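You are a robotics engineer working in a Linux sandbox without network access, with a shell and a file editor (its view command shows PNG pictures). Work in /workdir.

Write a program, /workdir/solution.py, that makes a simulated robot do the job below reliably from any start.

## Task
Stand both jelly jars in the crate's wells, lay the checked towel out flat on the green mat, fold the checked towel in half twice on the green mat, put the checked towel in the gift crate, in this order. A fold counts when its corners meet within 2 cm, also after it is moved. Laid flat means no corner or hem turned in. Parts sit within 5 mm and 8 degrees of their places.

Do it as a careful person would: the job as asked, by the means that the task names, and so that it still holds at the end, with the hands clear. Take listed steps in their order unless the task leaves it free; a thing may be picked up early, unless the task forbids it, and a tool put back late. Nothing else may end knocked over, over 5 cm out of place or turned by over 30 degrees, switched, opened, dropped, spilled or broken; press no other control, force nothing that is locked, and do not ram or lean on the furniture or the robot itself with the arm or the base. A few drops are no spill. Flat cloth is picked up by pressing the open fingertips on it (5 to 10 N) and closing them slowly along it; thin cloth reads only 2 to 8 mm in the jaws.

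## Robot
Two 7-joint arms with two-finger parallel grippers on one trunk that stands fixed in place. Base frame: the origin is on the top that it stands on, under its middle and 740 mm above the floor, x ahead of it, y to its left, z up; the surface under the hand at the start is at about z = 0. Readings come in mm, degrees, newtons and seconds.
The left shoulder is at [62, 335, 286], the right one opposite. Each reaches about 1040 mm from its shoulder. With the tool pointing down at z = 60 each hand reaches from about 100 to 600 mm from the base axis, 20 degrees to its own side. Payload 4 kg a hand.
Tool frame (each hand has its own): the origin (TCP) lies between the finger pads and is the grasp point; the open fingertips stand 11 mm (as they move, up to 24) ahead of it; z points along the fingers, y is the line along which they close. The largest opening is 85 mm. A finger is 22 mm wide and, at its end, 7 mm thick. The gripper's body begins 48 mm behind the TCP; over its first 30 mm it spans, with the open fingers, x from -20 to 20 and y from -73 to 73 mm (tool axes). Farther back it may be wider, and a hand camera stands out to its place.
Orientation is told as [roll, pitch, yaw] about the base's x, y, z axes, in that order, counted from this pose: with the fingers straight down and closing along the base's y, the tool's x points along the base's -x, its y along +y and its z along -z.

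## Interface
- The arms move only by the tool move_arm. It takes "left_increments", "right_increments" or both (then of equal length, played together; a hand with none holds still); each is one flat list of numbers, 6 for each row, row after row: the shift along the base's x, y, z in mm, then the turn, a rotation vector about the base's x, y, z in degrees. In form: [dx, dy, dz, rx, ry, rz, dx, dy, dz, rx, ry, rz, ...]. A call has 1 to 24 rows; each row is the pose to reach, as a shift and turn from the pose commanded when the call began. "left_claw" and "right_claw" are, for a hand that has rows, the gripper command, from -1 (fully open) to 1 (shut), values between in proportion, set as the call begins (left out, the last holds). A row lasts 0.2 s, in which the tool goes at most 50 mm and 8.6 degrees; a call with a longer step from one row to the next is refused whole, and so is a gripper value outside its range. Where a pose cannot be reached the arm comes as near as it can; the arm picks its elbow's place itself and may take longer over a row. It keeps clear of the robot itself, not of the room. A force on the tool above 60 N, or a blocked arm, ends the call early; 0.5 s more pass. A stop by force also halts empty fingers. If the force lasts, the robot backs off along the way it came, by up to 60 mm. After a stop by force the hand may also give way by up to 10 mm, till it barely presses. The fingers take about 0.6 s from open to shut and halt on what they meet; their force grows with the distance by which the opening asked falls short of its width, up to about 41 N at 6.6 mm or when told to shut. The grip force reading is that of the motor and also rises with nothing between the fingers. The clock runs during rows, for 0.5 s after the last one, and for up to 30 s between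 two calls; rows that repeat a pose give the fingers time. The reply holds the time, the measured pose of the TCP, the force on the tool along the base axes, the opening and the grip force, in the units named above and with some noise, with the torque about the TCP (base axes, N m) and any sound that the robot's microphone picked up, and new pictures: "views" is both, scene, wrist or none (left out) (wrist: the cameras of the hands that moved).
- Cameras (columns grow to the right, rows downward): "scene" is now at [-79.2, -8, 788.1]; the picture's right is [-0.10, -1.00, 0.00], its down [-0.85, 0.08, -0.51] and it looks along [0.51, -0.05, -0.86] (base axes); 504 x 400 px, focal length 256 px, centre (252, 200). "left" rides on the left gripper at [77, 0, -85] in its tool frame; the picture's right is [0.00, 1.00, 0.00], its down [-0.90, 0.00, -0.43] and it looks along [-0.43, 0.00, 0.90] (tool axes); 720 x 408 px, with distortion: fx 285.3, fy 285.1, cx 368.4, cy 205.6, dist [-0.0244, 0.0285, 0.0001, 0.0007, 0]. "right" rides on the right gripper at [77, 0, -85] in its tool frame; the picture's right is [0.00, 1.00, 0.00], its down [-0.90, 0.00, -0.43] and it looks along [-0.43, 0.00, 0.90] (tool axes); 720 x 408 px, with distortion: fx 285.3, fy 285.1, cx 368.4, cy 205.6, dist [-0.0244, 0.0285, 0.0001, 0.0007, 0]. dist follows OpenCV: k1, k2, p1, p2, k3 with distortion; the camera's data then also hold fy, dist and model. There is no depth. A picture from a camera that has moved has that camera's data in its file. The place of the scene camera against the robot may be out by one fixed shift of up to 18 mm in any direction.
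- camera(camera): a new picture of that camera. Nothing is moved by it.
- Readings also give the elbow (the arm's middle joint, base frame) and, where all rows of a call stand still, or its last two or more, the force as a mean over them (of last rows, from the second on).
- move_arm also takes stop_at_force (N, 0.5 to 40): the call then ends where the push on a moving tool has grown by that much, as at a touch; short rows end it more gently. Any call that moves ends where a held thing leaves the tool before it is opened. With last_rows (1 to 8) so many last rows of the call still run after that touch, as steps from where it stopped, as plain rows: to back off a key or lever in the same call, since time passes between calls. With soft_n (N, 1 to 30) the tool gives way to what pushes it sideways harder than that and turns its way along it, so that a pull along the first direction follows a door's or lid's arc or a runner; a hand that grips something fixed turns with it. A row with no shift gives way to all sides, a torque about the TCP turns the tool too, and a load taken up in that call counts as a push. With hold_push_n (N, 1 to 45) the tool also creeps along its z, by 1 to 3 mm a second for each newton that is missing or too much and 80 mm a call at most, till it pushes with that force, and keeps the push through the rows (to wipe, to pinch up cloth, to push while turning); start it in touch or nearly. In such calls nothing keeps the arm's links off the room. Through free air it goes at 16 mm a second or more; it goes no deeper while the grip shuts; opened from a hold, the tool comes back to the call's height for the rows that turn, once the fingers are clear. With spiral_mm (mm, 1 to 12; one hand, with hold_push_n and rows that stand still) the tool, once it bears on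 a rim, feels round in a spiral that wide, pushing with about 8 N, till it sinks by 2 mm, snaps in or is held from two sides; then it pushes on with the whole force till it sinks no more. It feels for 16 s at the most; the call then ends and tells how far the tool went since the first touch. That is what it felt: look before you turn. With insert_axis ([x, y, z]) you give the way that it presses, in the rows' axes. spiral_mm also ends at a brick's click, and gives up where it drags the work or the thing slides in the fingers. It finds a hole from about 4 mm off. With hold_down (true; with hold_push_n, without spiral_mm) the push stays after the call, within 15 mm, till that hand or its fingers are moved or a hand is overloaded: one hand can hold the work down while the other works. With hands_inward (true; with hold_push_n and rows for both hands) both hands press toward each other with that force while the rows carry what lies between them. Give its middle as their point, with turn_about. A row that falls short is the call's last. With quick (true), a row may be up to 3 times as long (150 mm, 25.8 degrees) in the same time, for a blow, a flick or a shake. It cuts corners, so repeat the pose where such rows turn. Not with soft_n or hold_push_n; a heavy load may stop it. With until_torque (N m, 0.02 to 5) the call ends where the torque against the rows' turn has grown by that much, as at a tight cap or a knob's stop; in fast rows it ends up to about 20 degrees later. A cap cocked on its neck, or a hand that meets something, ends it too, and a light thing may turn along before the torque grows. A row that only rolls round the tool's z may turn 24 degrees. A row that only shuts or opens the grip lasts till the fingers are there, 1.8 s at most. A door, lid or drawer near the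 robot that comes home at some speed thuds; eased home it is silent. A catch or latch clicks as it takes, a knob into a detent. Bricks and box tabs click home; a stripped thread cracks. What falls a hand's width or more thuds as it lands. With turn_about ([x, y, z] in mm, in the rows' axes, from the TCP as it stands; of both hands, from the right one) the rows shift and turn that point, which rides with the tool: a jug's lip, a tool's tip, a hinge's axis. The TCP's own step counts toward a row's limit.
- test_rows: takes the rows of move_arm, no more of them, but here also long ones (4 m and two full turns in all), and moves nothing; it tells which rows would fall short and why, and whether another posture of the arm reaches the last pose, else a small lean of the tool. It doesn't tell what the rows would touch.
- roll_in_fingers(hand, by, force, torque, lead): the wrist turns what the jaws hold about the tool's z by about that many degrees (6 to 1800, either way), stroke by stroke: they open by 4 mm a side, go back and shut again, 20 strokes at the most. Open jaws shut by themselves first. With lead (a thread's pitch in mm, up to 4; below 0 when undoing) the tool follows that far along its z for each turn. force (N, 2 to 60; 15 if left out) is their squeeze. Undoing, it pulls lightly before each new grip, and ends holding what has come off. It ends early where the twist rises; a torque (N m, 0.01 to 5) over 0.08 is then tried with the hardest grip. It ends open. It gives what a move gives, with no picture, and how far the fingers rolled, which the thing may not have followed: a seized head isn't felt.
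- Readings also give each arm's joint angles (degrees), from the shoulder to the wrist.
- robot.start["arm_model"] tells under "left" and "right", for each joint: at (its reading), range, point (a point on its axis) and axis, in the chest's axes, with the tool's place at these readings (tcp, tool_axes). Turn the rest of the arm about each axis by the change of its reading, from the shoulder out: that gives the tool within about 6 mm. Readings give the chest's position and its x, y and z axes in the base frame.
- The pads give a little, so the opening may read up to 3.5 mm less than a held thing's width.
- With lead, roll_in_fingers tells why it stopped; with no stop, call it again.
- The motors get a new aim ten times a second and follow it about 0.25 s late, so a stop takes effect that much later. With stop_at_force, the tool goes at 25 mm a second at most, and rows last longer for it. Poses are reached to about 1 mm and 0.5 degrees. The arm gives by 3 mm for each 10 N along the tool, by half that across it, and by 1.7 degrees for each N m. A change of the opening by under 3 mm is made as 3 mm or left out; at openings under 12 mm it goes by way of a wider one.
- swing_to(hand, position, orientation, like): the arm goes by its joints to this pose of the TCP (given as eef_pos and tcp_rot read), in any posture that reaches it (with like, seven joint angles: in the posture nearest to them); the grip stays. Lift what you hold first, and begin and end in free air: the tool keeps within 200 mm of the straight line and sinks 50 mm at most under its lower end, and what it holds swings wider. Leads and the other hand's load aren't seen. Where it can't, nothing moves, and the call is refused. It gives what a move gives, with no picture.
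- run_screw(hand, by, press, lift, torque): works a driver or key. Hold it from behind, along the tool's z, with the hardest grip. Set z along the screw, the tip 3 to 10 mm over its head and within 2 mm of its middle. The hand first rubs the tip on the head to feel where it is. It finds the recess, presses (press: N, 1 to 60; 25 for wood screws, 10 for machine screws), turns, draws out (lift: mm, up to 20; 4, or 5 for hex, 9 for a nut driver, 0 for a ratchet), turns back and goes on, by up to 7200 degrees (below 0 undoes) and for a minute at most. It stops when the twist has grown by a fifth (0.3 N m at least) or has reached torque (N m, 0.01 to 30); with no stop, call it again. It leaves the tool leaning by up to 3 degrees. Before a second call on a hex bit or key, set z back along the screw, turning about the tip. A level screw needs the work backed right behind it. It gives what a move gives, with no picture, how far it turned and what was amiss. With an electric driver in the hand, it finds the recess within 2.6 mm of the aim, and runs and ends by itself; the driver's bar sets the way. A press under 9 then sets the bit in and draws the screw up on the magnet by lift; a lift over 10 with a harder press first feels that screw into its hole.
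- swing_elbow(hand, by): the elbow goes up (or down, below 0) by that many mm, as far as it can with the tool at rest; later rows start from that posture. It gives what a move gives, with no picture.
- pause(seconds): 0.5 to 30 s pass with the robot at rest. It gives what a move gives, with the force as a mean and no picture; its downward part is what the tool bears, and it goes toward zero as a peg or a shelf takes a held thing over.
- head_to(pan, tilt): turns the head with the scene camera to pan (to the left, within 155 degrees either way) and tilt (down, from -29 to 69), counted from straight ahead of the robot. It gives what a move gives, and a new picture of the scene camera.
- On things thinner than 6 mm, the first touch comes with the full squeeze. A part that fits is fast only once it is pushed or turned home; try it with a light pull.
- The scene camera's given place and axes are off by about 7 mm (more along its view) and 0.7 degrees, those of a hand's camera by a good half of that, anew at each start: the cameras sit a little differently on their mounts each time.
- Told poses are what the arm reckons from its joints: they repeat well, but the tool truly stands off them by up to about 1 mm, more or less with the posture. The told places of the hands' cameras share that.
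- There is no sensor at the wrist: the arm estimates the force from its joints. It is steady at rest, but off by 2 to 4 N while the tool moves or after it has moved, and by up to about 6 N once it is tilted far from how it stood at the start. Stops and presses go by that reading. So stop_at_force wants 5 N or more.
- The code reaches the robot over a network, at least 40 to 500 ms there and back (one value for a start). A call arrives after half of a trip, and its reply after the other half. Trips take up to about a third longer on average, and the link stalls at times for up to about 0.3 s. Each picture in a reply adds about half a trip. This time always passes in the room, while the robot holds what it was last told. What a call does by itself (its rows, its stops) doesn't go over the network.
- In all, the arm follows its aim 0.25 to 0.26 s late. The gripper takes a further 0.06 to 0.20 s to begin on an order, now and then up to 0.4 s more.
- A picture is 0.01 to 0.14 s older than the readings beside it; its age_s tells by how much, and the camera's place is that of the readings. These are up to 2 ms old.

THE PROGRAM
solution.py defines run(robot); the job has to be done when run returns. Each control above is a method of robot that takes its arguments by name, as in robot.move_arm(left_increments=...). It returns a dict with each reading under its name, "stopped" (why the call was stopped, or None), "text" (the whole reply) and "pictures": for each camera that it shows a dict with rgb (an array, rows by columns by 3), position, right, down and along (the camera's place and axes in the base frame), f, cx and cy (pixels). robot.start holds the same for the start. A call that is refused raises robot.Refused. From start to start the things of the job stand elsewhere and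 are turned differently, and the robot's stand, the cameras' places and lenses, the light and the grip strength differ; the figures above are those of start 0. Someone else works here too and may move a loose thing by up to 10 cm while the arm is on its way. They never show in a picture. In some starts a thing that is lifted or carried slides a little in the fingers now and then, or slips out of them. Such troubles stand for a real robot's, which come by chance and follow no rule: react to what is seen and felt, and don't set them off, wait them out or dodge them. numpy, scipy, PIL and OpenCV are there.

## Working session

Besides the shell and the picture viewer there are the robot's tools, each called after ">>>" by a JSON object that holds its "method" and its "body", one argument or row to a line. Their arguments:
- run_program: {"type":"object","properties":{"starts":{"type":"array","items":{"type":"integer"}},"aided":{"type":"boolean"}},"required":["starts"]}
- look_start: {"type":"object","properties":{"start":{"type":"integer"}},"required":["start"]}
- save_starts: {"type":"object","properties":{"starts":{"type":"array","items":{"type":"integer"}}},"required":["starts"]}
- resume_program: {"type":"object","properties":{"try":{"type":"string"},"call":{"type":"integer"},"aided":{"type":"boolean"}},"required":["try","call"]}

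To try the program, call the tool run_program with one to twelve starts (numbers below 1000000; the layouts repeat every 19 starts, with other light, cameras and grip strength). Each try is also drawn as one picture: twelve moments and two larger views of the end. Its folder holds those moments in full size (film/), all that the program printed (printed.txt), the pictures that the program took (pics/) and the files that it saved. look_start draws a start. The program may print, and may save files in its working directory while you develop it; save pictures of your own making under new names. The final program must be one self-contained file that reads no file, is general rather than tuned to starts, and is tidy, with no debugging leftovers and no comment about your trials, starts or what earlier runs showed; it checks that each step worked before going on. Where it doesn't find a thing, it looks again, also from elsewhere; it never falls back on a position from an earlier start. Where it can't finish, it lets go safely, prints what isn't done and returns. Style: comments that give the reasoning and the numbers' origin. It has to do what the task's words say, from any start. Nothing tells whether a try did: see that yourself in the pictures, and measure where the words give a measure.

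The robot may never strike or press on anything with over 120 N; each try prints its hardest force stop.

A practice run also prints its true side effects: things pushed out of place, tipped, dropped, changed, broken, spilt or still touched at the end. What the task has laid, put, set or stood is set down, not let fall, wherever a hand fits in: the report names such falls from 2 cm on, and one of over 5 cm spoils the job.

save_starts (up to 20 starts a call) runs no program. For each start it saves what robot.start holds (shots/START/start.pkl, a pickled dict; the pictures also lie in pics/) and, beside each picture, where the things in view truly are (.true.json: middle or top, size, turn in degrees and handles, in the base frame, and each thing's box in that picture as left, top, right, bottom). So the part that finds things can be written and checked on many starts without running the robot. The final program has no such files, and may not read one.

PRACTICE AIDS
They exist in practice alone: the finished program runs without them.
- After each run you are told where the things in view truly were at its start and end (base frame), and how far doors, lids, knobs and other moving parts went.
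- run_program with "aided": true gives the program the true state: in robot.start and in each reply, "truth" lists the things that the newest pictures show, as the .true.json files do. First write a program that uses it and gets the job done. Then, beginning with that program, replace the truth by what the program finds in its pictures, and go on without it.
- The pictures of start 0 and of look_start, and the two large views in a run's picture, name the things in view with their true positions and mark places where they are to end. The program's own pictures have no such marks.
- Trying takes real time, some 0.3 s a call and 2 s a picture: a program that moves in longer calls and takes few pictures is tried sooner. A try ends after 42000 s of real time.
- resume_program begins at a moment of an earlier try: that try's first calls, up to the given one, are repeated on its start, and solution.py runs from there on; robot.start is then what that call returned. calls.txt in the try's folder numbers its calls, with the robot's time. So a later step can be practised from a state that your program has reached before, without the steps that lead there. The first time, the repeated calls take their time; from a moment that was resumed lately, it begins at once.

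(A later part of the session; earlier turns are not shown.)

```bash
cd /workdir; cat dev/hook.py; cat dev/mont.py; cat dev/show.sh
```

```text
# ================================================================ development only
import builtins, json, time, traceback
np.set_printoptions(precision=1, suppress=True, linewidth=250)
_LOG = open("log.txt", "w")
_S = {"n": 0, "truth": {}, "sum": [], "t": 0, "k": 0}
def _log(*a): builtins.print(*a, file=_LOG, flush=True)
def print(*a):
    _log("PRINT", *a); _S["sum"].append(" ".join(map(str, a))[:110])
def _truth_line():
    t = _S["truth"].get("checked towel")
    if not t: return ""
    c = np.array(t["own_corners"], float); d = dist(c[:, None], c)
    return f"open {t['lies_open']} top {t['top_z']} own {c.astype(int).tolist()} d03 {d[0,3]:.0f} d12 {d[1,2]:.0f} d01 {d[0,1]:.0f} d23 {d[2,3]:.0f} dmax {d.max():.0f}"
def note(*a):
    if a[0] == "towel":
        t = a[1]; tr = _S["truth"].get("checked towel", {}); _S["k"] += 1
        im = draw(t, tr.get("own_corners", []))
        cv2.putText(im, f"{_S['n']} a{t.area/436/297:.2f} {tr.get('lies_open','')}", (100, 130), 0, .6, (0, 255, 255), 2)
        cv2.imwrite(f"t{_S['k']:02d}_{_S['n']:03d}.png", im)
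        _log("TOWEL", _S["n"], f"area {t.area/436/297:.2f}", _truth_line())
        c = np.array(tr.get("own_corners", np.zeros((4, 3))), float); d = dist(c[:, None], c)
        _S["sum"].append(f"{t.area/436/297:.2f}" + (f"[{d[0,3]:.0f},{d[1,2]:.0f},{d[0,1]:.0f},{d[2,3]:.0f}]" if d[0, 3] + d[1, 2] < 150 and tr and _S["k"] > 1 else ""))
    else: _log("NOTE", *a)
class _Proxy:
    def __init__(s, robot):
        s.r, s.start, s.Refused = robot, robot.start, robot.Refused; s.arms = Arms(s); s.keep(robot.start)
    def keep(s, st):
        for t in st.get("truth") or []: _S["truth"][t["name"]] = t
    def __getattr__(s, name):
        def call(**k):
            import sys
            f = sys._getframe(1); names = []
            while f and len(names) < 4:
                names.append(f.f_code.co_name); f = f.f_back
            tag = ".".join([n for n in names if n not in ("move", "can_follow", "call", "run", "_run", "follow")][:2][::-1])
            st = getattr(s.r, name)(**k); _S["n"] += 1
            if name == "test_rows":
                _log(_S["n"], "test", st["text"][:260]); return st
            s.keep(st)
            if "time" in st: s.arms.reading = st; _S["t"] = st["time"]
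            opts = {a: (round(float(b), 2) if isinstance(b, float) else b) for a, b in k.items() if "increments" not in a and a != "views"}
            _log(_S["n"], tag, "t", _S["t"], opts or "", "STOP " + st["stopped"][:60] if st.get("stopped") else "",
                 *[f"{h[0]}:{s.arms.pose(h)} F{st[h+'_contact_force']} w{st[h+'_grip_width']} q{np.array(st[h+'_joint angles'])[[0,1,2,4,6]].astype(int)}" for h in HANDS if h + "_increments" in k])
            for c, p in (st.get("pictures") or {}).items():
                cv2.imwrite(f"p{_S['n']:03d}_{tag.split('.')[-1]}_{c}.png", np.asarray(p["rgb"])[..., ::-1])
                json.dump({"cam": {a: np.array(b).tolist() for a, b in p.items() if a != "rgb"}, "truth": st.get("truth")},
                          open(f"p{_S['n']:03d}_{tag.split('.')[-1]}_{c}.json", "w"))
            if st.get("pictures") and st.get("truth") and any(w in tag for w in ("turn_over", "smooth_out", "slide", "stow", "fold", "carry", "probe", "hang", "shake", "straddle", "release", "page", "scoop")): _log("      ", _truth_line())
            return st
        return call
STARTS={(569,264):0,(537,324):1,(558,366):2,(414,348):3,(558,291):4,(276,435):5,(602,305):6,(473,343):7,(602,107):8,(477,364):9,(503,331):10,(503,233):11,(502,411):12,(398,402):13,(352,363):14,(379,381):15,(236,285):16,(469,362):16,(262,369):17,(502,362):18}
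def which(robot):
    for t in robot.start.get('truth') or []:
        if 'jar' in t['name'] and tuple(int(v) for v in t['centre'][:2]) in STARTS: return STARTS[tuple(int(v) for v in t['centre'][:2])]
_run = run
def run(robot):
    t0 = time.time()
    try:
        setup(which(robot))
        _run(_Proxy(robot))
    except Exception:
        _log(traceback.format_exc()); _S["sum"].append(traceback.format_exc()[-400:])
    builtins.print(" | ".join(_S["sum"]), f"| sim {_S['t']:.0f}s wall {time.time()-t0:.0f}s")
def resumed(mat, crate, left, right):
    def survey(self):
        self.boxes.update({MAT: np.array(mat), CRATE: np.array(crate)})
        self.mounts.update(left=np.array(left), right=np.array(right))
    Bench.survey = survey
    Jars.stand_both = lambda self: None
import sys, cv2, numpy as np
# usage: mont.py out cols scale files...
out,cols,sc=sys.argv[1],int(sys.argv[2]),float(sys.argv[3])
ims=[]
for f in sys.argv[4:]:
    im=cv2.imread(f); im=cv2.resize(im,None,fx=sc,fy=sc,interpolation=cv2.INTER_AREA if sc<1 else cv2.INTER_CUBIC)
    cv2.putText(im,f.split('/')[-1][:-4],(4,14),0,0.5,(0,255,255),1); ims.append(im)
H=max(i.shape[0] for i in ims); W=max(i.shape[1] for i in ims)
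ims=[cv2.copyMakeBorder(i,0,H-i.shape[0],0,W-i.shape[1],0) for i in ims]
while len(ims)%cols: ims.append(np.zeros_like(ims[0]))
cv2.imwrite(out,np.vstack([np.hstack(ims[j:j+cols]) for j in range(0,len(ims),cols)]))
#!/bin/bash
cd /workdir; date; r=${1:-$(ls runs | tail -1)}; echo $r
sed -E 's/ q\[[^]]*\]//g; s/\{[^}]*\}//; s/ +/ /g; s/\[ /[/g; s/, /,/g' runs/$r/log.txt | grep -v -E "^ File|^ [~^ ]+$|test every|park.swing" | awk '!(/^ open/ && $0==last){print} /^ open/{last=$0}' | cut -c1-220
```

```bash
cd /workdir; python3 dev/folds.py $(ls runs | grep ^037_) 2>&1 | cut -c1-160; for r in 028 030 031; do echo $r; grep -E "own" runs/${r}_start5/log.txt | sed -E 's/.*own//' | awk '$0!=l{print}{l=$0}' | cut -c1-140; done
```

```text
037_start0
037_start1
037_start10
  flat [[-116,-205,12],[175,-214,3],[177,219,3],[-118,213,9]]
  69 fold_lengthw w2.8/2.4       [[-95,-209,12],[151,-215,3],[156,218,3],[-95,221,6]] r247 l252 max502
  70 fold_lengthw w2.8/2.4       [[196,-251,16],[207,-257,14],[202,172,14],[189,174,17]] r13 l13 max432
  71 fold_lengthw w2.8/2.4       [[164,-257,3],[172,-257,10],[173,176,5],[170,175,3]] r11 l4 max434
  73 release w35.6               [[164,-257,3],[172,-257,10],[170,176,5],[167,175,3]] r11 l4 max434
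  75 fold_across w2.4            [[195,63,17],[186,87,22],[170,176,5],[167,175,3]] r26 l4 max116
  76 fold_across w2.4            [[179,161,12],[167,179,6],[166,180,5],[166,176,3]] r22 l4 max24
  78 release w36.4               [[176,164,12],[164,182,6],[163,182,5],[163,179,3]] r22 l4 max23
  look                           [[176,164,12],[164,182,6],[163,182,5],[163,179,3]] r22 l4 max23
  86 straddle w52.4/52.0         [[176,164,12],[163,182,6],[163,182,5],[163,179,3]] r23 l4 max23
  90 straddle w4.4/5.6           [[174,168,14],[165,183,6],[166,183,5],[162,181,3]] r19 l5 max21
  91 straddle w4.0/2.0           [[166,179,15],[163,192,6],[164,191,5],[163,186,3]] r16 l5 max16
  92 stow w4.0/2.0               [[139,181,15],[140,195,5],[140,195,4],[143,188,3]] r17 l8 max18
  93 stow w4.0/2.0               [[75,239,13],[88,249,5],[88,249,4],[85,239,3]] r18 l10 max19
  94 stow w4.0/2.0               [[84,278,52],[102,286,43],[103,286,42],[96,278,30]] r22 l16 max25
  95 stow w4.0/2.0               [[83,333,17],[101,339,8],[102,341,7],[97,330,6]] r21 l12 max23
  97 release w36.0/36.0          [[83,332,17],[101,338,8],[102,340,7],[96,329,6]] r21 l13 max23
  98 look w85.2/85.2             [[83,332,17],[101,338,8],[102,340,7],[96,329,6]] r21 l13 max23
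037_start11
  flat [[-111,-207,3],[178,-201,3],[175,226,3],[-110,212,12]]
  103 fold_lengthw w2.3/2.3      [[-83,-211,3],[158,-191,3],[121,236,3],[-89,220,14]] r243 l212 max493
  104 fold_lengthw w2.3/2.3      [[202,-259,18],[224,-238,24],[198,183,72],[202,170,20]] r31 l54 max446
  105 fold_lengthw w2.9/2.3      [[164,-259,10],[169,-241,6],[121,184,6],[157,171,3]] r19 l38 max446
  107 release w35.9              [[164,-259,10],[169,-241,6],[122,183,6],[157,171,3]] r19 l37 max445
  109 fold_across w2.3           [[229,73,32],[200,84,30],[122,183,6],[157,171,3]] r31 l37 max156
  110 fold_across w2.9           [[176,168,3],[145,129,7],[114,189,4],[158,173,3]] r50 l47 max68
  112 release w35.6              [[174,169,3],[145,129,7],[114,189,4],[158,173,3]] r50 l47 max68
  look                           [[174,169,3],[145,129,7],[114,189,4],[158,173,3]] r50 l47 max68
037_start14
037_start18
  flat [[-122,-208,7],[171,-214,3],[175,214,6],[-115,221,3]]
  90 fold_lengthw w3.0/2.2       [[-100,-211,7],[146,-217,3],[154,214,6],[-94,223,3]] r247 l249 max503
  91 fold_lengthw w3.0/2.2       [[204,-257,16],[213,-259,21],[208,171,20],[203,177,14]] r10 l10 max437
  92 fold_lengthw w3.0/2.2       [[170,-258,3],[170,-257,6],[168,173,9],[170,178,4]] r3 l7 max437
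  94 release w35.5               [[170,-258,3],[170,-257,6],[166,173,9],[169,178,4]] r3 l8 max437
  96 fold_across w2.2            [[209,75,24],[171,93,28],[166,173,9],[169,178,4]] r42 l8 max112
  97 fold_across w2.2            [[172,173,12],[153,187,3],[165,178,6],[169,178,4]] r25 l4 max25
  99 release w36.3               [[170,176,12],[150,189,3],[165,178,6],[169,178,5]] r25 l4 max25
  look                           [[170,176,12],[150,189,3],[165,178,6],[169,178,5]] r25 l4 max25
  107 straddle w53.3/54.0        [[170,176,12],[150,189,3],[165,178,6],[169,178,5]] r25 l4 max25
  111 straddle w4.8/12.6         [[172,183,12],[153,197,3],[170,187,6],[172,187,4]] r25 l3 max25
  112 straddle w4.1/11.5         [[169,185,12],[156,198,3],[173,187,7],[175,188,4]] r20 l4 max21
  113 stow w4.1/11.1             [[149,184,12],[142,200,3],[156,181,10],[159,181,5]] r20 l6 max26
  114 stow w4.1/2.2              [[84,239,11],[97,251,4],[87,230,10],[88,227,6]] r19 l5 max26
  115 stow w4.1/2.2              [[88,280,50],[102,289,43],[87,275,22],[88,279,13]] r18 l10 max37
  116 stow w4.1/2.2              [[84,330,15],[100,338,6],[87,319,13],[87,317,9]] r20 l4 max25
  118 release w35.9/36.3         [[79,334,15],[94,342,6],[80,323,14],[81,321,9]] r19 l5 max25
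  119 look w85.1/85.1            [[79,334,15],[94,342,6],[80,323,14],[81,321,9]] r19 l5 max25
037_start2
037_start3
  flat [[-119,-205,8],[170,-212,7],[174,214,7],[-119,214,3]]
  72 fold_lengthw w2.5/2.8       [[-97,-209,8],[145,-215,3],[152,215,7],[-94,223,3]] r243 l247 max499
  73 fold_lengthw w2.5/2.8       [[198,-256,18],[211,-259,18],[214,166,16],[208,174,17]] r13 l10 max433
  74 fold_lengthw w2.5/2.8       [[167,-257,3],[168,-258,7],[170,169,9],[166,177,6]] r4 l9 max435
  76 release w36.3               [[167,-257,3],[168,-258,7],[169,169,9],[165,177,6]] r4 l9 max435
  78 fold_across w2.8            [[211,66,21],[204,82,25],[169,169,9],[165,177,6]] r18 l9 max121
  79 fold_across w3.1            [[172,172,10],[157,188,4],[168,173,6],[165,177,3]] r23 l6 max23
  81 release w36.0               [[170,174,11],[155,189,4],[168,173,6],[165,177,3]] r22 l6 max22
  look                           [[170,174,11],[155,189,4],[168,173,6],[165,177,3]] r22 l6 max22
  89 straddle w52.7/53.6         [[170,174,11],[154,189,4],[168,173,6],[165,177,3]] r23 l6 max23
  93 straddle w11.5/10.8         [[167,177,12],[154,191,3],[169,175,7],[166,178,3]] r21 l6 max22
  94 straddle w9.3/9.9           [[153,184,12],[142,196,3],[160,179,10],[159,181,6]] r19 l5 max26
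  95 stow w9.3/9.6               [[134,194,10],[126,211,3],[138,188,8],[138,191,3]] r20 l6 max26
  96 stow w8.7/3.1               [[88,254,12],[98,274,7],[88,248,8],[90,250,3]] r23 l6 max28
  97 stow w8.7/3.1               [[98,313,30],[112,317,9],[101,309,25],[102,308,23]] r26 l2 max26
  98 stow w9.3/3.1               [[91,347,16],[106,359,6],[94,341,13],[95,340,7]] r22 l6 max23
  100 release w36.0/36.0         [[89,343,15],[106,354,7],[93,337,13],[94,336,7]] r22 l6 max22
  101 look w85.2/85.2            [[89,343,15],[106,354,7],[93,337,13],[94,336,7]] r22 l6 max22
037_start4
  flat [[-113,-205,10],[178,-209,4],[174,220,5],[-118,218,3]]
  105 fold_lengthw w2.9/2.3      [[-91,-211,10],[154,-210,4],[154,220,5],[-95,225,3]] r246 l250 max502
  106 fold_lengthw w2.9/2.3      [[188,-254,18],[195,-255,20],[205,173,14],[197,180,14]] r7 l11 max435
  107 fold_lengthw w2.9/2.3      [[168,-257,3],[169,-254,5],[172,173,6],[169,181,3]] r4 l9 max438
  109 release w36.0              [[168,-257,3],[169,-254,6],[171,173,6],[169,181,3]] r4 l9 max438
  111 fold_across w2.3           [[191,70,17],[182,88,24],[171,173,6],[169,181,3]] r21 l9 max114
  112 fold_across w2.3           [[182,149,11],[157,138,6],[171,174,6],[169,181,3]] r28 l8 max45
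  114 release w36.4              [[182,148,11],[157,138,7],[171,174,6],[169,181,3]] r27 l8 max45
  look                           [[182,148,11],[157,138,7],[171,174,6],[169,181,3]] r27 l8 max45
  122 straddle w52.4/52.7        [[183,146,11],[158,138,6],[171,174,6],[169,181,3]] r27 l8 max44
  126 straddle w12.8/3.6         [[187,144,11],[163,137,6],[177,173,6],[173,180,3]] r25 l9 max44
  127 straddle w12.1/2.3         [[184,141,13],[162,134,7],[182,162,6],[179,169,3]] r24 l8 max39
  128 stow w12.4/2.3             [[144,139,11],[120,144,6],[149,158,7],[149,164,3]] r25 l7 max35
  129 stow w12.4/2.3             [[50,217,10],[47,242,6],[65,220,6],[70,224,3]] r25 l7 max29
  130 stow w12.4/2.3             [[49,264,47],[62,288,47],[64,279,16],[66,282,13]] r27 l5 max42
  131 stow w12.4/2.3             [[50,317,15],[67,340,12],[65,314,9],[64,316,6]] r29 l4 max29
  133 release w36.4/36.4         [[54,321,14],[71,346,12],[70,320,9],[69,321,6]] r30 l3 max30
  134 look w85.1/85.1            [[54,321,14],[71,346,12],[70,320,9],[69,321,6]] r30 l3 max30
037_start5
037_start7
  flat [[-114,-206,4],[180,-212,3],[175,218,6],[-116,214,3]]
  69 fold_lengthw w2.4/2.4       [[-91,-212,4],[157,-212,3],[152,219,7],[-93,220,3]] r249 l246 max500
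  70 fold_lengthw w2.4/2.4       [[200,-254,16],[206,-258,16],[211,173,19],[202,171,18]] r7 l9 max431
  71 fold_lengthw w2.4/2.4       [[162,-257,3],[170,-258,5],[170,173,10],[167,175,6]] r8 l5 max433
  73 release w36.5               [[162,-257,3],[170,-258,5],[168,173,10],[165,175,6]] r8 l5 max433
  75 fold_across w2.4            [[201,69,19],[183,94,25],[168,173,10],[165,175,6]] r31 l5 max113
  76 fold_across w2.9            [[176,147,3],[164,179,5],[168,174,5],[165,175,3]] r34 l4 max34
  78 release w35.5               [[176,153,3],[162,180,7],[167,175,6],[165,175,4]] r31 l3 max31
  look                           [[176,153,3],[162,180,7],[167,175,6],[165,175,4]] r31 l3 max31
  86 straddle w53.3/52.1         [[176,153,3],[162,180,7],[167,175,7],[165,175,4]] r31 l4 max31
  90 straddle w7.2/5.3           [[178,166,3],[162,181,7],[168,176,6],[165,176,4]] r22 l4 max22
  91 straddle w4.3/2.9           [[164,174,4],[149,190,7],[156,185,6],[162,179,3]] r22 l9 max22
  92 stow w4.3/2.9               [[139,178,5],[132,199,7],[135,195,7],[141,185,3]] r22 l12 max22
  93 stow w4.1/2.9               [[75,238,5],[92,253,11],[91,251,9],[86,242,3]] r23 l12 max23
  94 stow w4.1/2.9               [[79,286,46],[100,301,50],[101,302,49],[94,287,44]] r26 l17 max27
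  95 stow w4.3/2.9               [[78,332,7],[101,347,10],[102,349,9],[96,335,6]] r28 l16 max29
  97 release w36.0/35.5          [[75,332,8],[98,346,10],[100,348,10],[93,334,6]] r27 l16 max30
  98 look w85.2/85.2             [[75,332,8],[98,346,10],[100,348,10],[93,334,6]] r27 l16 max30
037_start9
028
 [[242, -413, 13], [242, -408, 9], [246, 24, 3], [245, 12, 5]] d03 425 d12 432 d01 6 d23 12 dmax 437
 [[200, -326, 51], [232, -328, 35], [246, 24, 3], [245, 12, 5]] d03 344 d12 354 d01 36 d23 12 dmax 356
 [[187, -157, 84], [188, -162, 78], [246, 24, 3], [245, 12, 5]] d03 195 d12 209 d01 8 d23 12 dmax 209
 [[266, -30, 47], [252, -44, 38], [246, 24, 3], [245, 12, 5]] d03 63 d12 77 d01 22 d23 12 dmax 77
 [[265, 10, 6], [257, 9, 11], [246, 24, 3], [246, 14, 5]] d03 19 d12 20 d01 9 d23 10 dmax 24
 [[266, 10, 6], [257, 9, 11], [246, 24, 3], [246, 14, 5]] d03 20 d12 20 d01 10 d23 10 dmax 25
030
 [[208, -127, 70], [208, -158, 50], [246, 24, 3], [245, 12, 5]] d03 158 d12 192 d01 37 d23 12 dmax 192
 [[207, -47, 5], [204, -72, 3], [246, 24, 3], [245, 12, 5]] d03 70 d12 105 d01 25 d23 12 dmax 105
 [[251, 28, 19], [236, 14, 13], [247, 26, 3], [252, 16, 4]] d03 19 d12 19 d01 21 d23 11 dmax 21
 [[250, 27, 15], [237, 14, 10], [248, 27, 3], [253, 17, 4]] d03 15 d12 18 d01 19 d23 11 dmax 19
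 [[250, 27, 14], [237, 14, 11], [248, 27, 3], [253, 17, 4]] d03 14 d12 19 d01 19 d23 11 dmax 19
 [[252, 29, 14], [238, 15, 10], [248, 27, 3], [254, 21, 5]] d03 12 d12 17 d01 20 d23 9 dmax 20
 [[253, 29, 14], [238, 15, 10], [248, 27, 3], [254, 22, 5]] d03 11 d12 17 d01 21 d23 8 dmax 21
 [[252, 30, 13], [237, 15, 6], [248, 27, 3], [252, 25, 5]] d03 9 d12 17 d01 22 d23 5 dmax 22
 [[250, 31, 12], [234, 12, 3], [248, 27, 3], [251, 27, 5]] d03 8 d12 21 d01 26 d23 4 dmax 26
 [[251, 31, 12], [234, 12, 3], [248, 27, 3], [251, 28, 4]] d03 9 d12 21 d01 27 d23 3 dmax 27
 [[386, 282, 72], [356, 279, 58], [369, 261, 57], [376, 280, 71]] d03 10 d12 22 d01 33 d23 25 dmax 33
 [[389, 239, 10], [328, 232, 11], [373, 241, 6], [385, 238, 6]] d03 6 d12 46 d01 61 d23 12 dmax 61
 [[391, 236, 10], [330, 229, 11], [376, 237, 6], [388, 235, 6]] d03 5 d12 47 d01 61 d23 12 dmax 61
 [[391, 236, 10], [331, 229, 11], [376, 237, 6], [388, 235, 6]] d03 5 d12 46 d01 60 d23 12 dmax 60
031
 [[174, -423, 5], [456, -417, 3], [461, 10, 13], [183, 3, 3]] d03 426 d12 427 d01 282 d23 278 dmax 520
 [[186, -420, 8], [433, -419, 3], [440, 13, 13], [201, 5, 3]] d03 425 d12 432 d01 247 d23 239 dmax 502
 [[485, -479, 24], [490, -473, 20], [515, -44, 23], [489, -54, 21]] d03 425 d12 430 d01 9 d23 28 dmax 436
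 [[449, -479, 3], [456, -474, 3], [452, -45, 21], [449, -50, 14]] d03 429 d12 429 d01 9 d23 9 dmax 434
 [[449, -479, 3], [456, -474, 3], [451, -45, 21], [448, -50, 14]] d03 429 d12 429 d01 9 d23 9 dmax 434
 [[511, -138, 36], [497, -131, 33], [451, -45, 21], [448, -50, 14]] d03 110 d12 98 d01 16 d23 9 dmax 112
 [[457, -43, 15], [442, -42, 11], [450, -40, 12], [452, -45, 9]] d03 8 d12 8 d01 16 d23 6 dmax 16
 [[456, -44, 15], [442, -42, 11], [450, -41, 12], [451, -45, 9]] d03 8 d12 8 d01 15 d23 5 dmax 15
 [[457, -44, 15], [442, -42, 11], [450, -41, 12], [452, -45, 9]] d03 8 d12 8 d01 16 d23 5 dmax 16
 [[452, -42, 15], [440, -40, 12], [450, -40, 12], [452, -45, 10]] d03 6 d12 10 d01 13 d23 6 dmax 13
 [[448, -50, 15], [437, -47, 12], [449, -48, 15], [451, -52, 12]] d03 5 d12 12 d01 12 d23 5 dmax 15
 [[363, 16, 12], [363, 30, 11], [359, 12, 9], [354, 7, 8]] d03 13 d12 19 d01 14 d23 7 dmax 25
 [[367, 98, 43], [372, 93, 26], [363, 94, 42], [357, 92, 42]] d03 12 d12 18 d01 18 d23 6 dmax 22
 [[365, 119, 18], [369, 128, 15], [358, 109, 16], [351, 107, 15]] d03 19 d12 22 d01 10 d23 7 dmax 28
 [[364, 120, 18], [367, 127, 15], [357, 108, 17], [350, 107, 15]] d03 19 d12 22 d01 8 d23 7 dmax 26
```

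```bash
cd /workdir; ls -lt --time-style=+%d-%H:%M dev/*.py | awk '{print $6,$7}' | tr '\n' ' '; echo; ls -ltd --time-style=+%d-%H:%M runs/0[0-3]?_start5 | awk '{print $6,$7}' | tr '\n' ' '; echo; cat dev/xlib.py dev/ylib.py | cut -c1-200
```

```text
29-12:49 dev/w3.py 29-12:46 dev/w2.py 29-12:36 dev/w1.py 29-12:36 dev/w0.py 29-12:14 dev/z2.py 29-10:19 dev/zoom.py 29-10:17 dev/folds.py 29-09:17 dev/mock2.py 29-09:17 dev/b2.py 29-09:17 dev/lays.py 29-09:17 dev/hook.py 29-08:03 dev/mock.py 29-07:57 dev/seq.py 29-06:52 dev/b1.py 29-06:52 dev/trank.py 29-06:49 dev/tseat.py 29-06:31 dev/z1.py 29-05:41 dev/s_tmp.py 29-05:41 dev/y3.py 29-05:32 dev/y2.py 29-05:22 dev/y1b.py 29-05:22 dev/y1.py 29-04:25 dev/s5.py 29-04:08 dev/s7.py 29-04:08 dev/x13.py 29-03:50 dev/x12.py 29-03:49 dev/tstripe.py 29-03:47 dev/tseg.py 29-03:47 dev/old_towel.py 29-03:27 dev/s9.py 29-02:42 dev/x11.py 29-02:26 dev/x10.py 29-02:15 dev/s8.py 29-02:11 dev/cl.py 29-02:11 dev/tedge.py 29-00:55 dev/x9.py 29-00:42 dev/x8.py 28-23:17 dev/tm.py 28-23:17 dev/lg.py 28-22:30 dev/s6.py 28-22:03 dev/draw.py 28-22:03 dev/ttow.py 28-21:58 dev/tcal.py 28-21:58 dev/tlid.py 28-21:57 dev/tcal2.py 28-21:53 dev/vl.py 28-21:09 dev/m4.py 28-21:09 dev/e4.py 28-21:09 dev/ylib.py 28-21:00 dev/e3.py 28-20:48 dev/e2.py 28-20:48 dev/xlib.py 28-20:48 dev/kin.py 28-20:40 dev/mont.py 28-20:35 dev/e1.py 28-20:34 dev/ov2.py 28-20:33 dev/ov.py 
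29-10:04 runs/037_start5 29-08:58 runs/036_start5 29-06:40 runs/034_start5 29-06:26 runs/033_start5 29-06:22 runs/032_start5 29-06:10 runs/031_start5 29-05:52 runs/030_start5 29-05:39 runs/029_start5 29-05:31 runs/028_start5 29-05:17 runs/027_start5 29-04:51 runs/026_start5 29-04:32 runs/025_start5 29-04:22 runs/024_start5 29-04:07 runs/023_start5 29-03:41 runs/022_start5 29-03:10 runs/021_start5 29-02:39 runs/020_start5 29-02:23 runs/019_start5 29-02:14 runs/017_start5 29-02:07 runs/016_start5 29-01:25 runs/013_start5 29-01:25 runs/014_start5 29-01:25 runs/015_start5 29-01:25 runs/008_start5 29-01:25 runs/012_start5 29-01:25 runs/010_start5 29-01:25 runs/011_start5 29-01:25 runs/009_start5 29-01:25 runs/007_start5 29-01:24 runs/006_start5 29-01:24 runs/005_start5 
import numpy as np, time, pickle, json
from scipy.spatial.transform import Rotation as Rot
R0=np.diag([-1.,1,-1])
def rpy(r,p,y): return Rot.from_euler('xyz',[r,p,y],degrees=True).as_matrix()@R0
def torpy(R): return Rot.from_matrix(R@R0).as_euler('xyz',degrees=True)
class B:
    def __init__(s,robot):
        s.r=robot; s.st=robot.start; s.n=0; s.log=[]
    def pos(s,h): return np.array(s.st[h+'_eef_pos'],float)
    def rot(s,h): return rpy(*s.st[h+'_tcp_rot'])
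    def upd(s,st,tag=''):
        s.st=st; s.n+=1
        print(s.n,tag,'t',st['time'],st['stopped'],*[f"{h[0]}:{st[h+'_eef_pos']} {st[h+'_tcp_rot']} F{st[h+'_contact_force']} w{st[h+'_grip_width']}" for h in('left','right')], 'wall',round(time.time(
        return st
    def towel(s):
        for t in s.st.get('truth',[]):
            if 'towel' in t['name']: return t
    def rows(s,h,way,n):
        p0,Ra=s.pos(h),s.rot(h); out=[]; p,R=p0,Ra
        for (q,Q),k in zip(way,n):
            q=p if q is None else np.array(q,float); Q=R if Q is None else Q
            rv=Rot.from_matrix(Q@R.T).as_rotvec()
            for i in range(1,k+1):
                out.append((p+(q-p)*i/k, Rot.from_rotvec(rv*i/k).as_matrix()@R))
            p,R=q,Q
        return out
    def path(s,paths,step=45,ang=8,claw={},tag='',hold=0,**kw):
        L=len(next(iter(paths.values()))); n=[1]*L
        for h,way in paths.items():
            p,R=s.pos(h),s.rot(h)
            for i,(q,Q) in enumerate(way):
                q=p if q is None else np.array(q,float); Q=R if Q is None else Q
                st=step[i] if isinstance(step,(list,tuple)) else step
                n[i]=max(n[i],int(np.ceil(np.linalg.norm(q-p)/st)),int(np.ceil(np.degrees(Rot.from_matrix(Q@R.T).magnitude())/ang)))
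                p,R=q,Q
        rows={h:s.rows(h,w,n) for h,w in paths.items()}
        for h in rows: rows[h]+= [rows[h][-1]]*hold
        N=sum(n)+hold
        base={h:(s.pos(h),s.rot(h)) for h in paths}
        views=kw.pop('views',None)
        for a in range(0,N,24):
            args=dict(kw)
            if views and a+24>=N: args['views']=views
            for h in paths:
                p0,Ra=base[h]
                args[h+'_increments']=[float(v) for p,R in rows[h][a:a+24] for v in np.r_[p-p0,np.degrees(Rot.from_matrix(R@Ra.T).as_rotvec())]]
                if h in claw: args[h+'_claw']=claw[h]
                base[h]=rows[h][min(a+24,N)-1]
            s.upd(s.r.move_arm(**args),tag)
            if s.st['stopped']: break
        return s.st
    def go(s,h,p=None,R=None,claw=None,**kw):
        return s.path({h:[(p,R)]},claw={} if claw is None else {h:claw},**kw)
    def cam(s,c):
        st=s.upd(s.r.camera(camera=c),'cam '+c); print('   ',s.towel()); return st['pictures'][c]
def claw_for(w): return float(np.clip(1-2*w/85,-1,1))
TIP=24.
def tool(yaw,lean=0,toward=0):
    a=np.radians(toward); ax=np.array([-np.sin(a),np.cos(a),0])
    return Rot.from_rotvec(ax*np.radians(lean)).as_matrix()@rpy(0,0,yaw)
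def tp(tip,R): return (np.array(tip,float)-TIP*R[:,2],R)
def eye(pos,yaw):
    R=rpy(0,25.5,yaw); return (np.array(pos,float)-R@np.array([77,0,-85]),R)
def short(t): return t and {k:t[k] for k in t if k not in('name','corners')}
import numpy as np, time, pickle, json
from scipy.spatial.transform import Rotation as Rot
R0=np.diag([-1.,1,-1]); TIP=26.
HANDS=('left','right'); SH={'left':np.array([62.,335,286]),'right':np.array([62.,-335,286])}
LOG=open('log.txt','w')
def log(*a):
    print(*a,file=LOG,flush=True)
np.set_printoptions(precision=1,suppress=True,linewidth=200)
def unit(v): v=np.array(v,float); return v/np.linalg.norm(v)
def dirv(a): return np.array([np.cos(np.radians(a)),np.sin(np.radians(a))])
def ang(v): return np.degrees(np.arctan2(v[1],v[0]))
def P(xy,z,yaw,lean=(0,0)): return np.array([xy[0],xy[1],z,yaw,lean[0],lean[1]],float)
def frame(q):
    R=(Rot.from_rotvec([-q[5],q[4],0],degrees=True)*Rot.from_euler('z',q[3],degrees=True)).as_matrix()@R0
    return q[:3]-TIP*R[:,2],R
def eye(pos,yaw,pitch):
    q=P([0,0],0,yaw,pitch*dirv(yaw)); p,R=frame(q); q[:3]+=np.array(pos)-(p+R@[77,0,-85]); return q
def claw_for(w): return float(np.clip(1-2*w/85,-1,1))
class B:
    def __init__(s,robot):
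        s.r=robot; s.st=robot.start; s.n=0; s.truth={}; s.note(robot.start)
    def note(s,st):
        for t in st.get('truth',[]): s.truth[t['name']+('_top' if t['name']=='gift crate' and 'top' in t else '')]=t
    def tcp(s,h): return np.array(s.st[h+'_eef_pos'],float), Rot.from_euler('xyz',s.st[h+'_tcp_rot'],degrees=True).as_matrix()@R0
    def pose(s,h):
        p,R=s.tcp(h); u=-R[:,2]; t=np.degrees(np.arccos(np.clip(u[2],-1,1))); l=t*u[:2]/max(1e-9,np.hypot(*u[:2]))
        Y=Rot.from_rotvec([l[1],-l[0],0],degrees=True).as_matrix()@R@R0
        mid=130 if h=='left' else -130
        return P(p+TIP*R[:,2],(p+TIP*R[:,2])[2],(ang(Y[:,0])-mid+180)%360-180+mid,l)
    def upd(s,st,tag=''):
        s.st=st; s.n+=1; s.note(st)
        log(s.n,tag,'t',st['time'],(st['stopped'] or '')[:90],*[f"{h[0]}:{s.pose(h)} F{st[h+'_contact_force']} w{st[h+'_grip_width']}" for h in HANDS], 'wall',round(time.time()%100000))
        if st.get('pictures'):
            t=s.truth['checked towel']; log('     towel',np.array(t['own_corners']).astype(int).tolist(),t['lies_open'],'top',t['top_z'],{k:v for k,v in t.items() if k not in('name','own_corners','lie
            for c,p in st['pictures'].items():
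                import cv2
                cv2.imwrite(f'p{s.n:03d}_{tag}_{c}.png',p['rgb'][...,::-1])
                json.dump({'cam':{k:np.array(v).tolist() for k,v in p.items() if k!='rgb'},'truth':st.get('truth')},open(f'p{s.n:03d}_{tag}_{c}.json','w'))
        return st
    def corners(s): return np.array(s.truth['checked towel']['own_corners'],float)
    def move(s,paths,step=45,turn=7.5,w={},tag='',hold=0,views=None,**kw):
        paths={h:np.vstack([s.pose(h)]+[np.array(q) for q in way]) for h,way in paths.items()}
        L=max(len(v) for v in paths.values())
        paths={h:np.vstack([v]+[v[-1]]*(L-len(v))) for h,v in paths.items()}
        rows={h:[] for h in paths}
        for i in range(L-1):
            n=1
            for v in paths.values():
                d=v[i+1]-v[i]; a=np.hypot(d[3],np.hypot(d[4],d[5]))
                n=max(n,int(np.ceil((np.linalg.norm(d[:3])+TIP*np.radians(np.hypot(d[4],d[5])))/step)),int(np.ceil(a/turn)))
            for h,v in paths.items(): rows[h]+=[frame(v[i]+(v[i+1]-v[i])*k/n) for k in range(1,n+1)]
        for h in rows: rows[h]+=[frame(paths[h][-1])]*hold
        N=len(rows[h]); base={h:s.tcp(h) for h in paths}
        for a in range(0,N,24):
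            args=dict(kw)
            if views and a+24>=N: args['views']=views
            for h in paths:
                p0,Ra=base[h]
                args[h+'_increments']=[round(float(v),3) for p,R in rows[h][a:a+24] for v in np.r_[p-p0,Rot.from_matrix(R@Ra.T).as_rotvec(degrees=True)]]
                if h in w: args[h+'_claw']=claw_for(w[h])
                base[h]=rows[h][min(a+24,N)-1]
            s.upd(s.r.move_arm(**args),tag)
            if s.st['stopped']: break
        for h in paths:
            e=s.pose(h)-paths[h][-1]
            if not s.st['stopped'] and 'hold_push_n' not in kw and np.abs(e).max()>5: log('   SHORT',h,e,s.st['text'].split('\n')[-1][:200])
        return s.st
    def stay(s,hands,n=1,**kw): return s.move({h:[] for h in hands},hold=n,**kw)
    def cam(s,c,tag='cam'): return s.upd(s.r.camera(camera=c),tag)['pictures'][c]
def at(q,z=None,d=(0,0),dl=(0,0),dz=0):
    q=q.copy(); q[:2]+=d; q[4:]+=dl; q[2]+=dz
    if z is not None: q[2]=z
    return q
def reach_lean(h,xy,yaw,pref=0):
    best=None
    for t in range(-45,46):
        q=P(xy,2,yaw,t*dirv(yaw)); p,R=frame(q); r=np.linalg.norm(p-310*R[:,2]-SH[h])
        c=abs(t-pref)+5*max(0,272-r)+5*max(0,r-712)
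        if best is None or c<best[0]: best=(c,q)
    return best[1]
def yaw_near(h,d,mid):
    return (ang(d)-90-mid+90)%180-90+mid
def pinch(b,Q,w,tag,z=3,push=7):
    b.move({h:[at(q,70)] for h,q in Q.items()},w={h:w for h in Q},views='wrist',tag=tag+'over')
    b.move({h:[at(q,z+6+11*np.sin(np.radians(np.hypot(*q[4:]))))] for h,q in Q.items()},tag=tag+'down',step=35)
    b.stay(Q,5,hold_push_n=push,tag=tag+'press')
    b.stay(Q,3,w={h:0 for h in Q},hold_push_n=push,views='wrist',tag=tag+'shut')
```

```bash
cd /workdir; for f in x8 x9 x10 x11 x12 x13 y1 y2 y3 z1; do echo "== $f"; cut -c1-190 dev/$f.py | head -32; done | head -230
```

```text
== x8
NOMINAL = {"left": [45, 40, 60, 95, -35, 80, 100], "right": [-45, 40, -70, 95, 35, 80, 100]}
def tidy(self, hand):
    r = self.reading
    self.reading = self.robot.swing_to(hand=hand, position=list(r[hand + "_eef_pos"]), orientation=list(r[hand + "_tcp_rot"]), like=NOMINAL[hand])
    note("tidy", self.reading[hand + "_joint angles"], self.reading[hand + "_elbow"], self.reading["time"])
Arms.tidy = tidy

def pinch2(self, grips, poses, press=7):
    arms = self.arms
    arms.move(arms.over({hand: shifted(pose, z=70) for hand, pose in poses.items()}), {hand: grip.opening for hand, grip in grips.items()})
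    arms.move({hand: [touching(poses[hand], V.get("start z", 5))] for hand in grips}, step=35)
    arms.move(dict.fromkeys(grips, []), rest=3, hold_push_n=press, views=DEV_VIEWS)
    g = next(iter(grips.values()))
    count = int(np.ceil((g.opening - 14) / V.get("close step", 12)))
    for part in list(np.linspace(0, 1 - 14 / g.opening, count + 1)[1:]) * bool(g.slide) + [1]:
        arms.move({hand: [shifted(arms.pose(hand), grip.centre + part * grip.slide * grip.inward - arms.pose(hand)[:2])] for hand, grip in grips.items()},
                  {hand: grip.opening * (1 - part) for hand, grip in grips.items()}, rest=1 + 2 * (part == 1), hold_push_n=press, views=DEV_VIEWS)
    arms.move({hand: [shifted(arms.pose(hand), z=28)] for hand in grips}, step=15)
    if not self.holds(grips): raise Setback("the fingers shut on nothing")

def middle_fold(self, grips, yaws, drop, way, ends, press=7):
    arms = self.arms
    poses = {hand: level_pose(hand, grip.centre, 0, yaws[hand]) for hand, grip in grips.items()}
    pinch2(self, grips, poses, press)
    run = 1.25 * drop
    def at(hand, back, z): return hand_pose(ends[hand] - back * way, z, yaws[hand])
    arms.move({hand: [shifted(poses[hand], z=drop + 15), at(hand, run, drop + 15)] for hand in grips}, step=30, views="both")
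    arms.move({hand: [at(hand, 0.65 * run, drop - 45), at(hand, 22, 30), at(hand, 0, V.get("end z", 12))] for hand in grips}, step=25, views="both")
    arms.move({hand: [shifted(arms.pose(hand), 8 * way)] for hand in grips}, dict.fromkeys(grips, 36), rest=1, views=DEV_VIEWS)
    arms.move({hand: [shifted(arms.pose(hand), z=70)] for hand in grips}, step=30)

def fold1(self, towel):
== x9
def tilted(hand, xy, yaw, tilt, prefer=0):
    for lean in sorted(range(-24, 46), key=lambda v: abs(v - prefer)):
        pose = hand_pose(xy, 0, yaw, lean * heading(yaw) + tilt)
        if in_reach(hand, pose): return pose

def check(self, name, paths):
    if not self.arms.can_follow(paths): raise Setback(name + " out of reach")

def foldB1(self, towel):
    arms, mat = self.arms, self.bench.mat
    if abs(arms.reading["right_joint angles"][0]) > 110: arms.tidy("right")
    nr, fr, fl, nl = towel.quad()
    near, far = (nr + nl) / 2, (fr + fl) / 2
    out = unit(far - near); way = left_of(out); w = V["open1"]
    grips = {"left": Grip(near + V["inset"] * out, way, w, 0), "right": Grip(far - V["inset"] * out, way, w, 0)}
    yaws = {"left": bearing(out) + 180, "right": bearing(out) - 180}
    poses = {hand: tilted(hand, grips[hand].centre, yaws[hand], 0, -V["lean1"]) for hand in HANDS}
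    drop = TOWEL_LONG / 2 - w / 2; run = 1.3 * drop
    half = dist(near, far) / 2 - V["inset"]
    def at(hand, back, z): return hand_pose(placed(mat, (25 - SIDE[hand] * half, 218 - back)), z, mat[2] + 180 * SIDE[hand], poses[hand][4:])
    up = {hand: [shifted(poses[hand], z=drop + 15), at(hand, run, drop + 15)] for hand in HANDS}
    down = {hand: [at(hand, 0.68 * run, drop - 45), at(hand, 22, 30), at(hand, 0, 12)] for hand in HANDS}
    check(self, "fold 1", {hand: arms.over(poses)[hand] + up[hand] + down[hand] for hand in HANDS})
    pinch2(self, grips, poses)
    arms.move(up, step=30, views="both"); arms.move(down, step=25, views="both")
    arms.move({hand: [shifted(arms.pose(hand), 8 * way)] for hand in grips}, dict.fromkeys(grips, 36), rest=1)
    arms.move({hand: [shifted(arms.pose(hand), z=70)] for hand in grips}, step=30)
    return lookB1(self)

def lookB1(self):
    arms, mat = self.arms, self.bench.mat
    arms.move(arms.over({"left": self.bench.parked("left")}))
== x10
def straddle(self, grips, yaws, thick, press):
    arms = self.arms
    def at(hand, part, z):
        grip = grips[hand]; w = grip.opening * (1 - part)
        tilt = min(np.degrees(thick / (w + 7)), V["most tilt"] * thick)
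        return shifted(tilted(hand, grip.centre + part * grip.slide * grip.inward, yaws[hand], -tilt * grip.inward), z=z)
    arms.move(arms.over({hand: at(hand, 0, 70) for hand in grips}), {hand: grip.opening for hand, grip in grips.items()})
    arms.move({hand: [at(hand, 0, 8 + thick / 2)] for hand in grips}, step=35)
    arms.move(dict.fromkeys(grips, []), rest=3, hold_push_n=press, views=DEV_VIEWS)
    for part in V["parts"]:
        arms.move({hand: [at(hand, part, arms.pose(hand)[2])] for hand in grips},
                  {hand: grip.opening * (1 - part) for hand, grip in grips.items()}, rest=1 + 2 * (part == 1), hold_push_n=press, views=DEV_VIEWS)
    arms.move({hand: [shifted(arms.pose(hand), z=28)] for hand in grips}, step=15)
    if not self.holds(grips): raise Setback("the fingers shut on nothing")

def free_corner(self, expected):
    towels = [self.bench.towel_in(self.bench.view(h), expected[:2], 4.0) for h in HANDS]
    line, tangent = (np.concatenate([getattr(t, n)[~t.cut] for t in towels]) for n in ("line", "tangent"))
    local, along = local_to(expected, line), heading(expected[2])
    edge = (tangent @ along > 0.9) & (np.abs(local[:, 1]) < 60) & (np.abs(local[:, 0] - TOWEL_LONG / 4) < 100)
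    point, direction = fit_line(line[edge]); direction *= np.sign(direction @ along)
    local = local_to(np.r_[point, bearing(direction)], line)
    side = (tangent @ left_of(direction) < -0.9) & (np.abs(local[:, 1] - 35) < 25) & (np.abs(local_to(expected, line)[:, 0]) < 40)
    note("edge points", edge.sum(), side.sum())
    return np.r_[point + np.median(local[side, 0]) * direction, bearing(direction)]

def foldZ2(self, towel):
    arms, mat = self.arms, self.bench.mat
    nr, fr, fl, nl = towel.quad()
    out = -left_of(unit(fl - fr))
    grips, c = edge_grips(fr, fl, -out, V["open2"], V["outside"], V["insets2"])
    yaws = {"left": bearing(out) + 270, "right": bearing(out) - 90}
== x11
def hang_and_lay(self, name, centres, poses, goal, turn, drop, opening, press):
    """goal: pose of the crease's middle at the end; its heading is the way of laying."""
    arms = self.arms
    start = np.mean([centres[h] for h in HANDS], 0); way = heading(goal[2])
    def at(hand, middle, part, z):
        pivot = np.r_[0, 0, part * turn]
        return hand_pose(middle + placed(pivot, centres[hand] - start), z, poses[hand][3] + part * turn, placed(pivot, poses[hand][4:]))
    run = V["run"] * drop; first = goal[:2] - run * way
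    up = {hand: [at(hand, start, 0, drop + 18)] + [at(hand, start + p * (first - start), p, drop + 18) for p in (.33, .67, 1)] for hand in HANDS}
    down = {hand: [at(hand, goal[:2] - back * way, 1, z) for back, z in ((0.66 * run, 0.76 * drop), (22, 32), (0, V["end z"]))] for hand in HANDS}
    check(self, name, {hand: arms.over(poses)[hand] + up[hand] + down[hand] for hand in HANDS})
    pinch2(self, {hand: Grip(centres[hand], way, opening, 0) for hand in HANDS}, poses, press)
    arms.move(up, step=28, views="wrist", rest=2); arms.move(down, step=22, views="wrist")
    arms.move({hand: [shifted(arms.pose(hand), 8 * way)] for hand in HANDS}, dict.fromkeys(HANDS, 36), rest=1, views="wrist")
    arms.move({hand: [shifted(arms.pose(hand), z=70)] for hand in HANDS}, step=30)

def foldE1(self, towel):
    arms, mat = self.arms, self.bench.mat
    if abs(arms.reading["right_joint angles"][0]) > 110: arms.tidy("right")
    nr, fr, fl, nl = towel.quad()
    near, far = (nr + nl) / 2, (fr + fl) / 2
    out = unit(far - near); shift = V["shift1"] * left_of(out)
    centres = {"left": near + V["inset"] * out + shift, "right": far - V["inset"] * out + shift}
    poses = {hand: level_pose(hand, centres[hand], 0, bearing(out) + 180 * SIDE[hand]) for hand in HANDS}
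    hang_and_lay(self, "fold 1", centres, poses, np.r_[placed(mat, (32, 55)), mat[2] - 90], wrapped(mat[2] - bearing(out)), TOWEL_LONG / 2 - 28, 56, 7)
    return lookE1(self)

def lookE1(self):
    mat = self.bench.mat
    views = self.bench.look({"left": camera_pose(placed(mat, (32, 150)), 300, 90, 20), "right": hand_pose(placed(mat, (180, -190)), 240, -150)})
    towel = self.bench.towel_in(views["left"], placed(mat, (32, 137)), 4.0)
    note("towel", towel); self.misfit(towel, (TOWEL_SHORT, TOWEL_LONG / 2))
== x12
def midpoint(towel, a, b, inset):
    along = unit(b - a)
    point = towel.stripe_edge((a + b) / 2 + 25 * left_of(along), along)
    near = np.abs((towel.line - point) @ along) < 35
    near &= towel.tangent @ along > 0.8
    depth = np.median((point - towel.line[near]) @ left_of(along))
    note("midpoint", point, "shift", round((point - (a + b) / 2) @ along, 1), "depth", round(depth, 1))
    return point + (inset - depth) * left_of(along)

def backed(pose, by):
    pose = pose.copy(); pose[:3] -= by * tool_frame(pose)[1][:, 2]; return pose

def pinch3(self, poses, opening, press):
    arms = self.arms
    arms.move(arms.over({hand: backed(touching(pose), 60) for hand, pose in poses.items()}) if arms.pose("right")[2] > 100 else {hand: [backed(touching(pose), 30)] for hand, pose in poses.it
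    arms.move({hand: [backed(touching(pose), 6)] for hand, pose in poses.items()}, step=35, views=DEV_VIEWS)
    arms.move(dict.fromkeys(poses, []), rest=3, hold_push_n=press, views=DEV_VIEWS)
    arms.move(dict.fromkeys(poses, []), dict.fromkeys(poses, opening / 2), rest=2, hold_push_n=press, views=DEV_VIEWS)
    arms.move(dict.fromkeys(poses, []), dict.fromkeys(poses, 0), rest=3, hold_push_n=press, views=DEV_VIEWS)
    arms.move({hand: [shifted(arms.pose(hand), z=28)] for hand in poses}, step=15, views=DEV_VIEWS)
    if not self.holds(poses): raise Setback("the fingers shut on nothing")

def hang_and_lay(self, name, poses, goal, turn, drop, opening, press, before=None):
    arms = self.arms
    start = np.mean([poses[h][:2] for h in HANDS], 0); way = heading(goal[2])
    def at(hand, middle, part, z):
        pivot = np.r_[0, 0, part * turn]
        return hand_pose(middle + placed(pivot, poses[hand][:2] - start), z, poses[hand][3] + part * turn, placed(pivot, poses[hand][4:]))
    run = V["run"] * drop; first = goal[:2] - run * way
    up = {hand: [at(hand, start, 0, drop + 22)] + [at(hand, start + p * (first - start), p, drop + 22) for p in (.33, .67, 1)] for hand in HANDS}
    down = {hand: [at(hand, goal[:2] - back * way, 1, z) for back, z in ((0.66 * run, 0.76 * drop), (22, 32), (0, V["end z"]))] for hand in HANDS}
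    check(self, name, {hand: arms.over(poses)[hand] + up[hand] + down[hand] for hand in HANDS})
== x13
def pinch3(self, poses, opening, press, over=True):
    arms = self.arms
    if over: arms.move(arms.over({hand: backed(touching(pose), 60) for hand, pose in poses.items()}), dict.fromkeys(poses, opening))
    else: arms.move({hand: [backed(touching(pose), 40)] for hand, pose in poses.items()}, dict.fromkeys(poses, opening))
    arms.move({hand: [backed(touching(pose), 6)] for hand, pose in poses.items()}, step=35)
    arms.move(dict.fromkeys(poses, []), rest=3, hold_push_n=press, views=DEV_VIEWS)
    arms.move(dict.fromkeys(poses, []), dict.fromkeys(poses, opening / 2), rest=2, hold_push_n=press, views=DEV_VIEWS)
    arms.move(dict.fromkeys(poses, []), dict.fromkeys(poses, 0), rest=3, hold_push_n=press, views=DEV_VIEWS)
    arms.move({hand: [shifted(arms.pose(hand), z=28)] for hand in poses}, step=15, views=DEV_VIEWS)
    if not self.holds(poses): raise Setback("the fingers shut on nothing")

def probeT2(self, towel):
    arms, mat = self.arms, self.bench.mat
    nr, fr, fl, nl = towel.quad()
    crease, hem = midpoint(towel, nr, fr, 0), midpoint(towel, fl, nl, 0)
    out = unit(hem - crease)
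    poses = {"left": tilted("left", hem - V["hem in"] * out, bearing(out), 0, V["lean2"]), "right": tilted("right", crease + V["crease in"] * out, bearing(out) - 360, 0, V["crease lean"])}
    arms.move(arms.over({h: backed(touching(p), 60) for h, p in poses.items()}), dict.fromkeys(HANDS, V["open2"]))
    pinch3(self, {"right": poses["right"]}, V["open2"], V["press2"], False)
    for z in (30, 55, 80, 105):
        arms.move({"right": [shifted(poses["right"], z * z / 840 * out, z=z)], "left": []}, step=15, views="wrist")
    arms.move({"right": [shifted(poses["right"], 5 * out, z=V["tent"])], "left": []}, step=15, views="wrist")
    pinch3(self, {"left": poses["left"]}, V["open2"], V["press2"], False)
    goal, turn, drop = np.r_[placed(mat, (68, 218)), mat[2] + 90], wrapped(mat[2] + 180 - bearing(out)), TOWEL_SHORT / 2 - V["open2"] / 2
    start = np.mean([poses[h][:2] for h in HANDS], 0); way = heading(goal[2])
    def at(hand, middle, part, z):
        pivot = np.r_[0, 0, part * turn]
        return hand_pose(middle + placed(pivot, poses[hand][:2] - start), z, poses[hand][3] + part * turn, placed(pivot, poses[hand][4:]))
    run = V["run"] * drop; first = goal[:2] - run * way
    arms.move({hand: [at(hand, start, 0, 60), at(hand, start, 0, drop + 22)] for hand in HANDS}, step=25, views="wrist", rest=2)
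    arms.move({hand: [at(hand, start + p * (first - start), p, drop + 22) for p in (.33, .67, 1)] for hand in HANDS}, step=28, views="wrist", rest=2)
    arms.move({hand: [at(hand, goal[:2] - back * way, 1, z) for back, z in ((0.66 * run, 0.76 * drop), (22, 32), (0, V["end z"]))] for hand in HANDS}, step=22, views="wrist")
== y1
STRIP = np.array([26.0, 25])
V.update({"elev": 58, "radius": 185, "end z": 18, "lean share": 0.4, "turn": 1})
def foldL(self, towel):
    arms, mat = self.arms, self.bench.mat
    if abs(arms.reading["right_joint angles"][0]) > 110: arms.tidy("right")
    near_right, far_right, far_left, near_left = towel.quad()
    points = {"left": towel.halfway(far_left, near_left, 25), "right": towel.halfway(near_right, far_right, 25)}
    across = bearing(points["left"] - points["right"])
    poses = {"left": level_pose("left", points["left"], 0, across), "right": level_pose("right", points["right"], 0, across - 180)}
    note("points", points)
    up, down = self.laying(poses, placed(mat, STRIP + (TOWEL_SHORT / 4 - 20, 0)), heading(mat[2]), mat[2] + 90 - across, TOWEL_SHORT / 2 - 25)
    self.check_reach(poses, *up, *down)
    arms.move(arms.over({hand: shifted(pose, z=60) for hand, pose in poses.items()}), dict.fromkeys(HANDS, 51))
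    arms.move({hand: [touching(pose, 6)] for hand, pose in poses.items()}, step=35)
    arms.move(dict.fromkeys(HANDS, []), rest=3, hold_push_n=PRESS)
    arms.move(dict.fromkeys(HANDS, []), dict.fromkeys(HANDS, 0), rest=4, hold_push_n=PRESS)
    self.follow([{hand: shifted(arms.pose(hand), z=28) for hand in HANDS}], 15)
    self.follow(up, 30)
    self.follow(down, 24)
    return towel

def page_turn(self, towel):
    arms, mat = self.arms, self.bench.mat
    way = heading(mat[2])
    centre = middle_of({hand: arms.pose(hand) for hand in HANDS})
    start = arms.pose("right")
    reach = dist(start[:2], centre)
    arms.move({"left": [shifted(arms.pose("left"), 8 * way)]}, {"left": 36}, rest=1)
    arms.move(arms.over({"left": camera_pose(placed(mat, (30, 520)), 270, 270, -22)}), views="both")
    path = []
    for part in np.linspace(0, 1, 13)[1:]:
```

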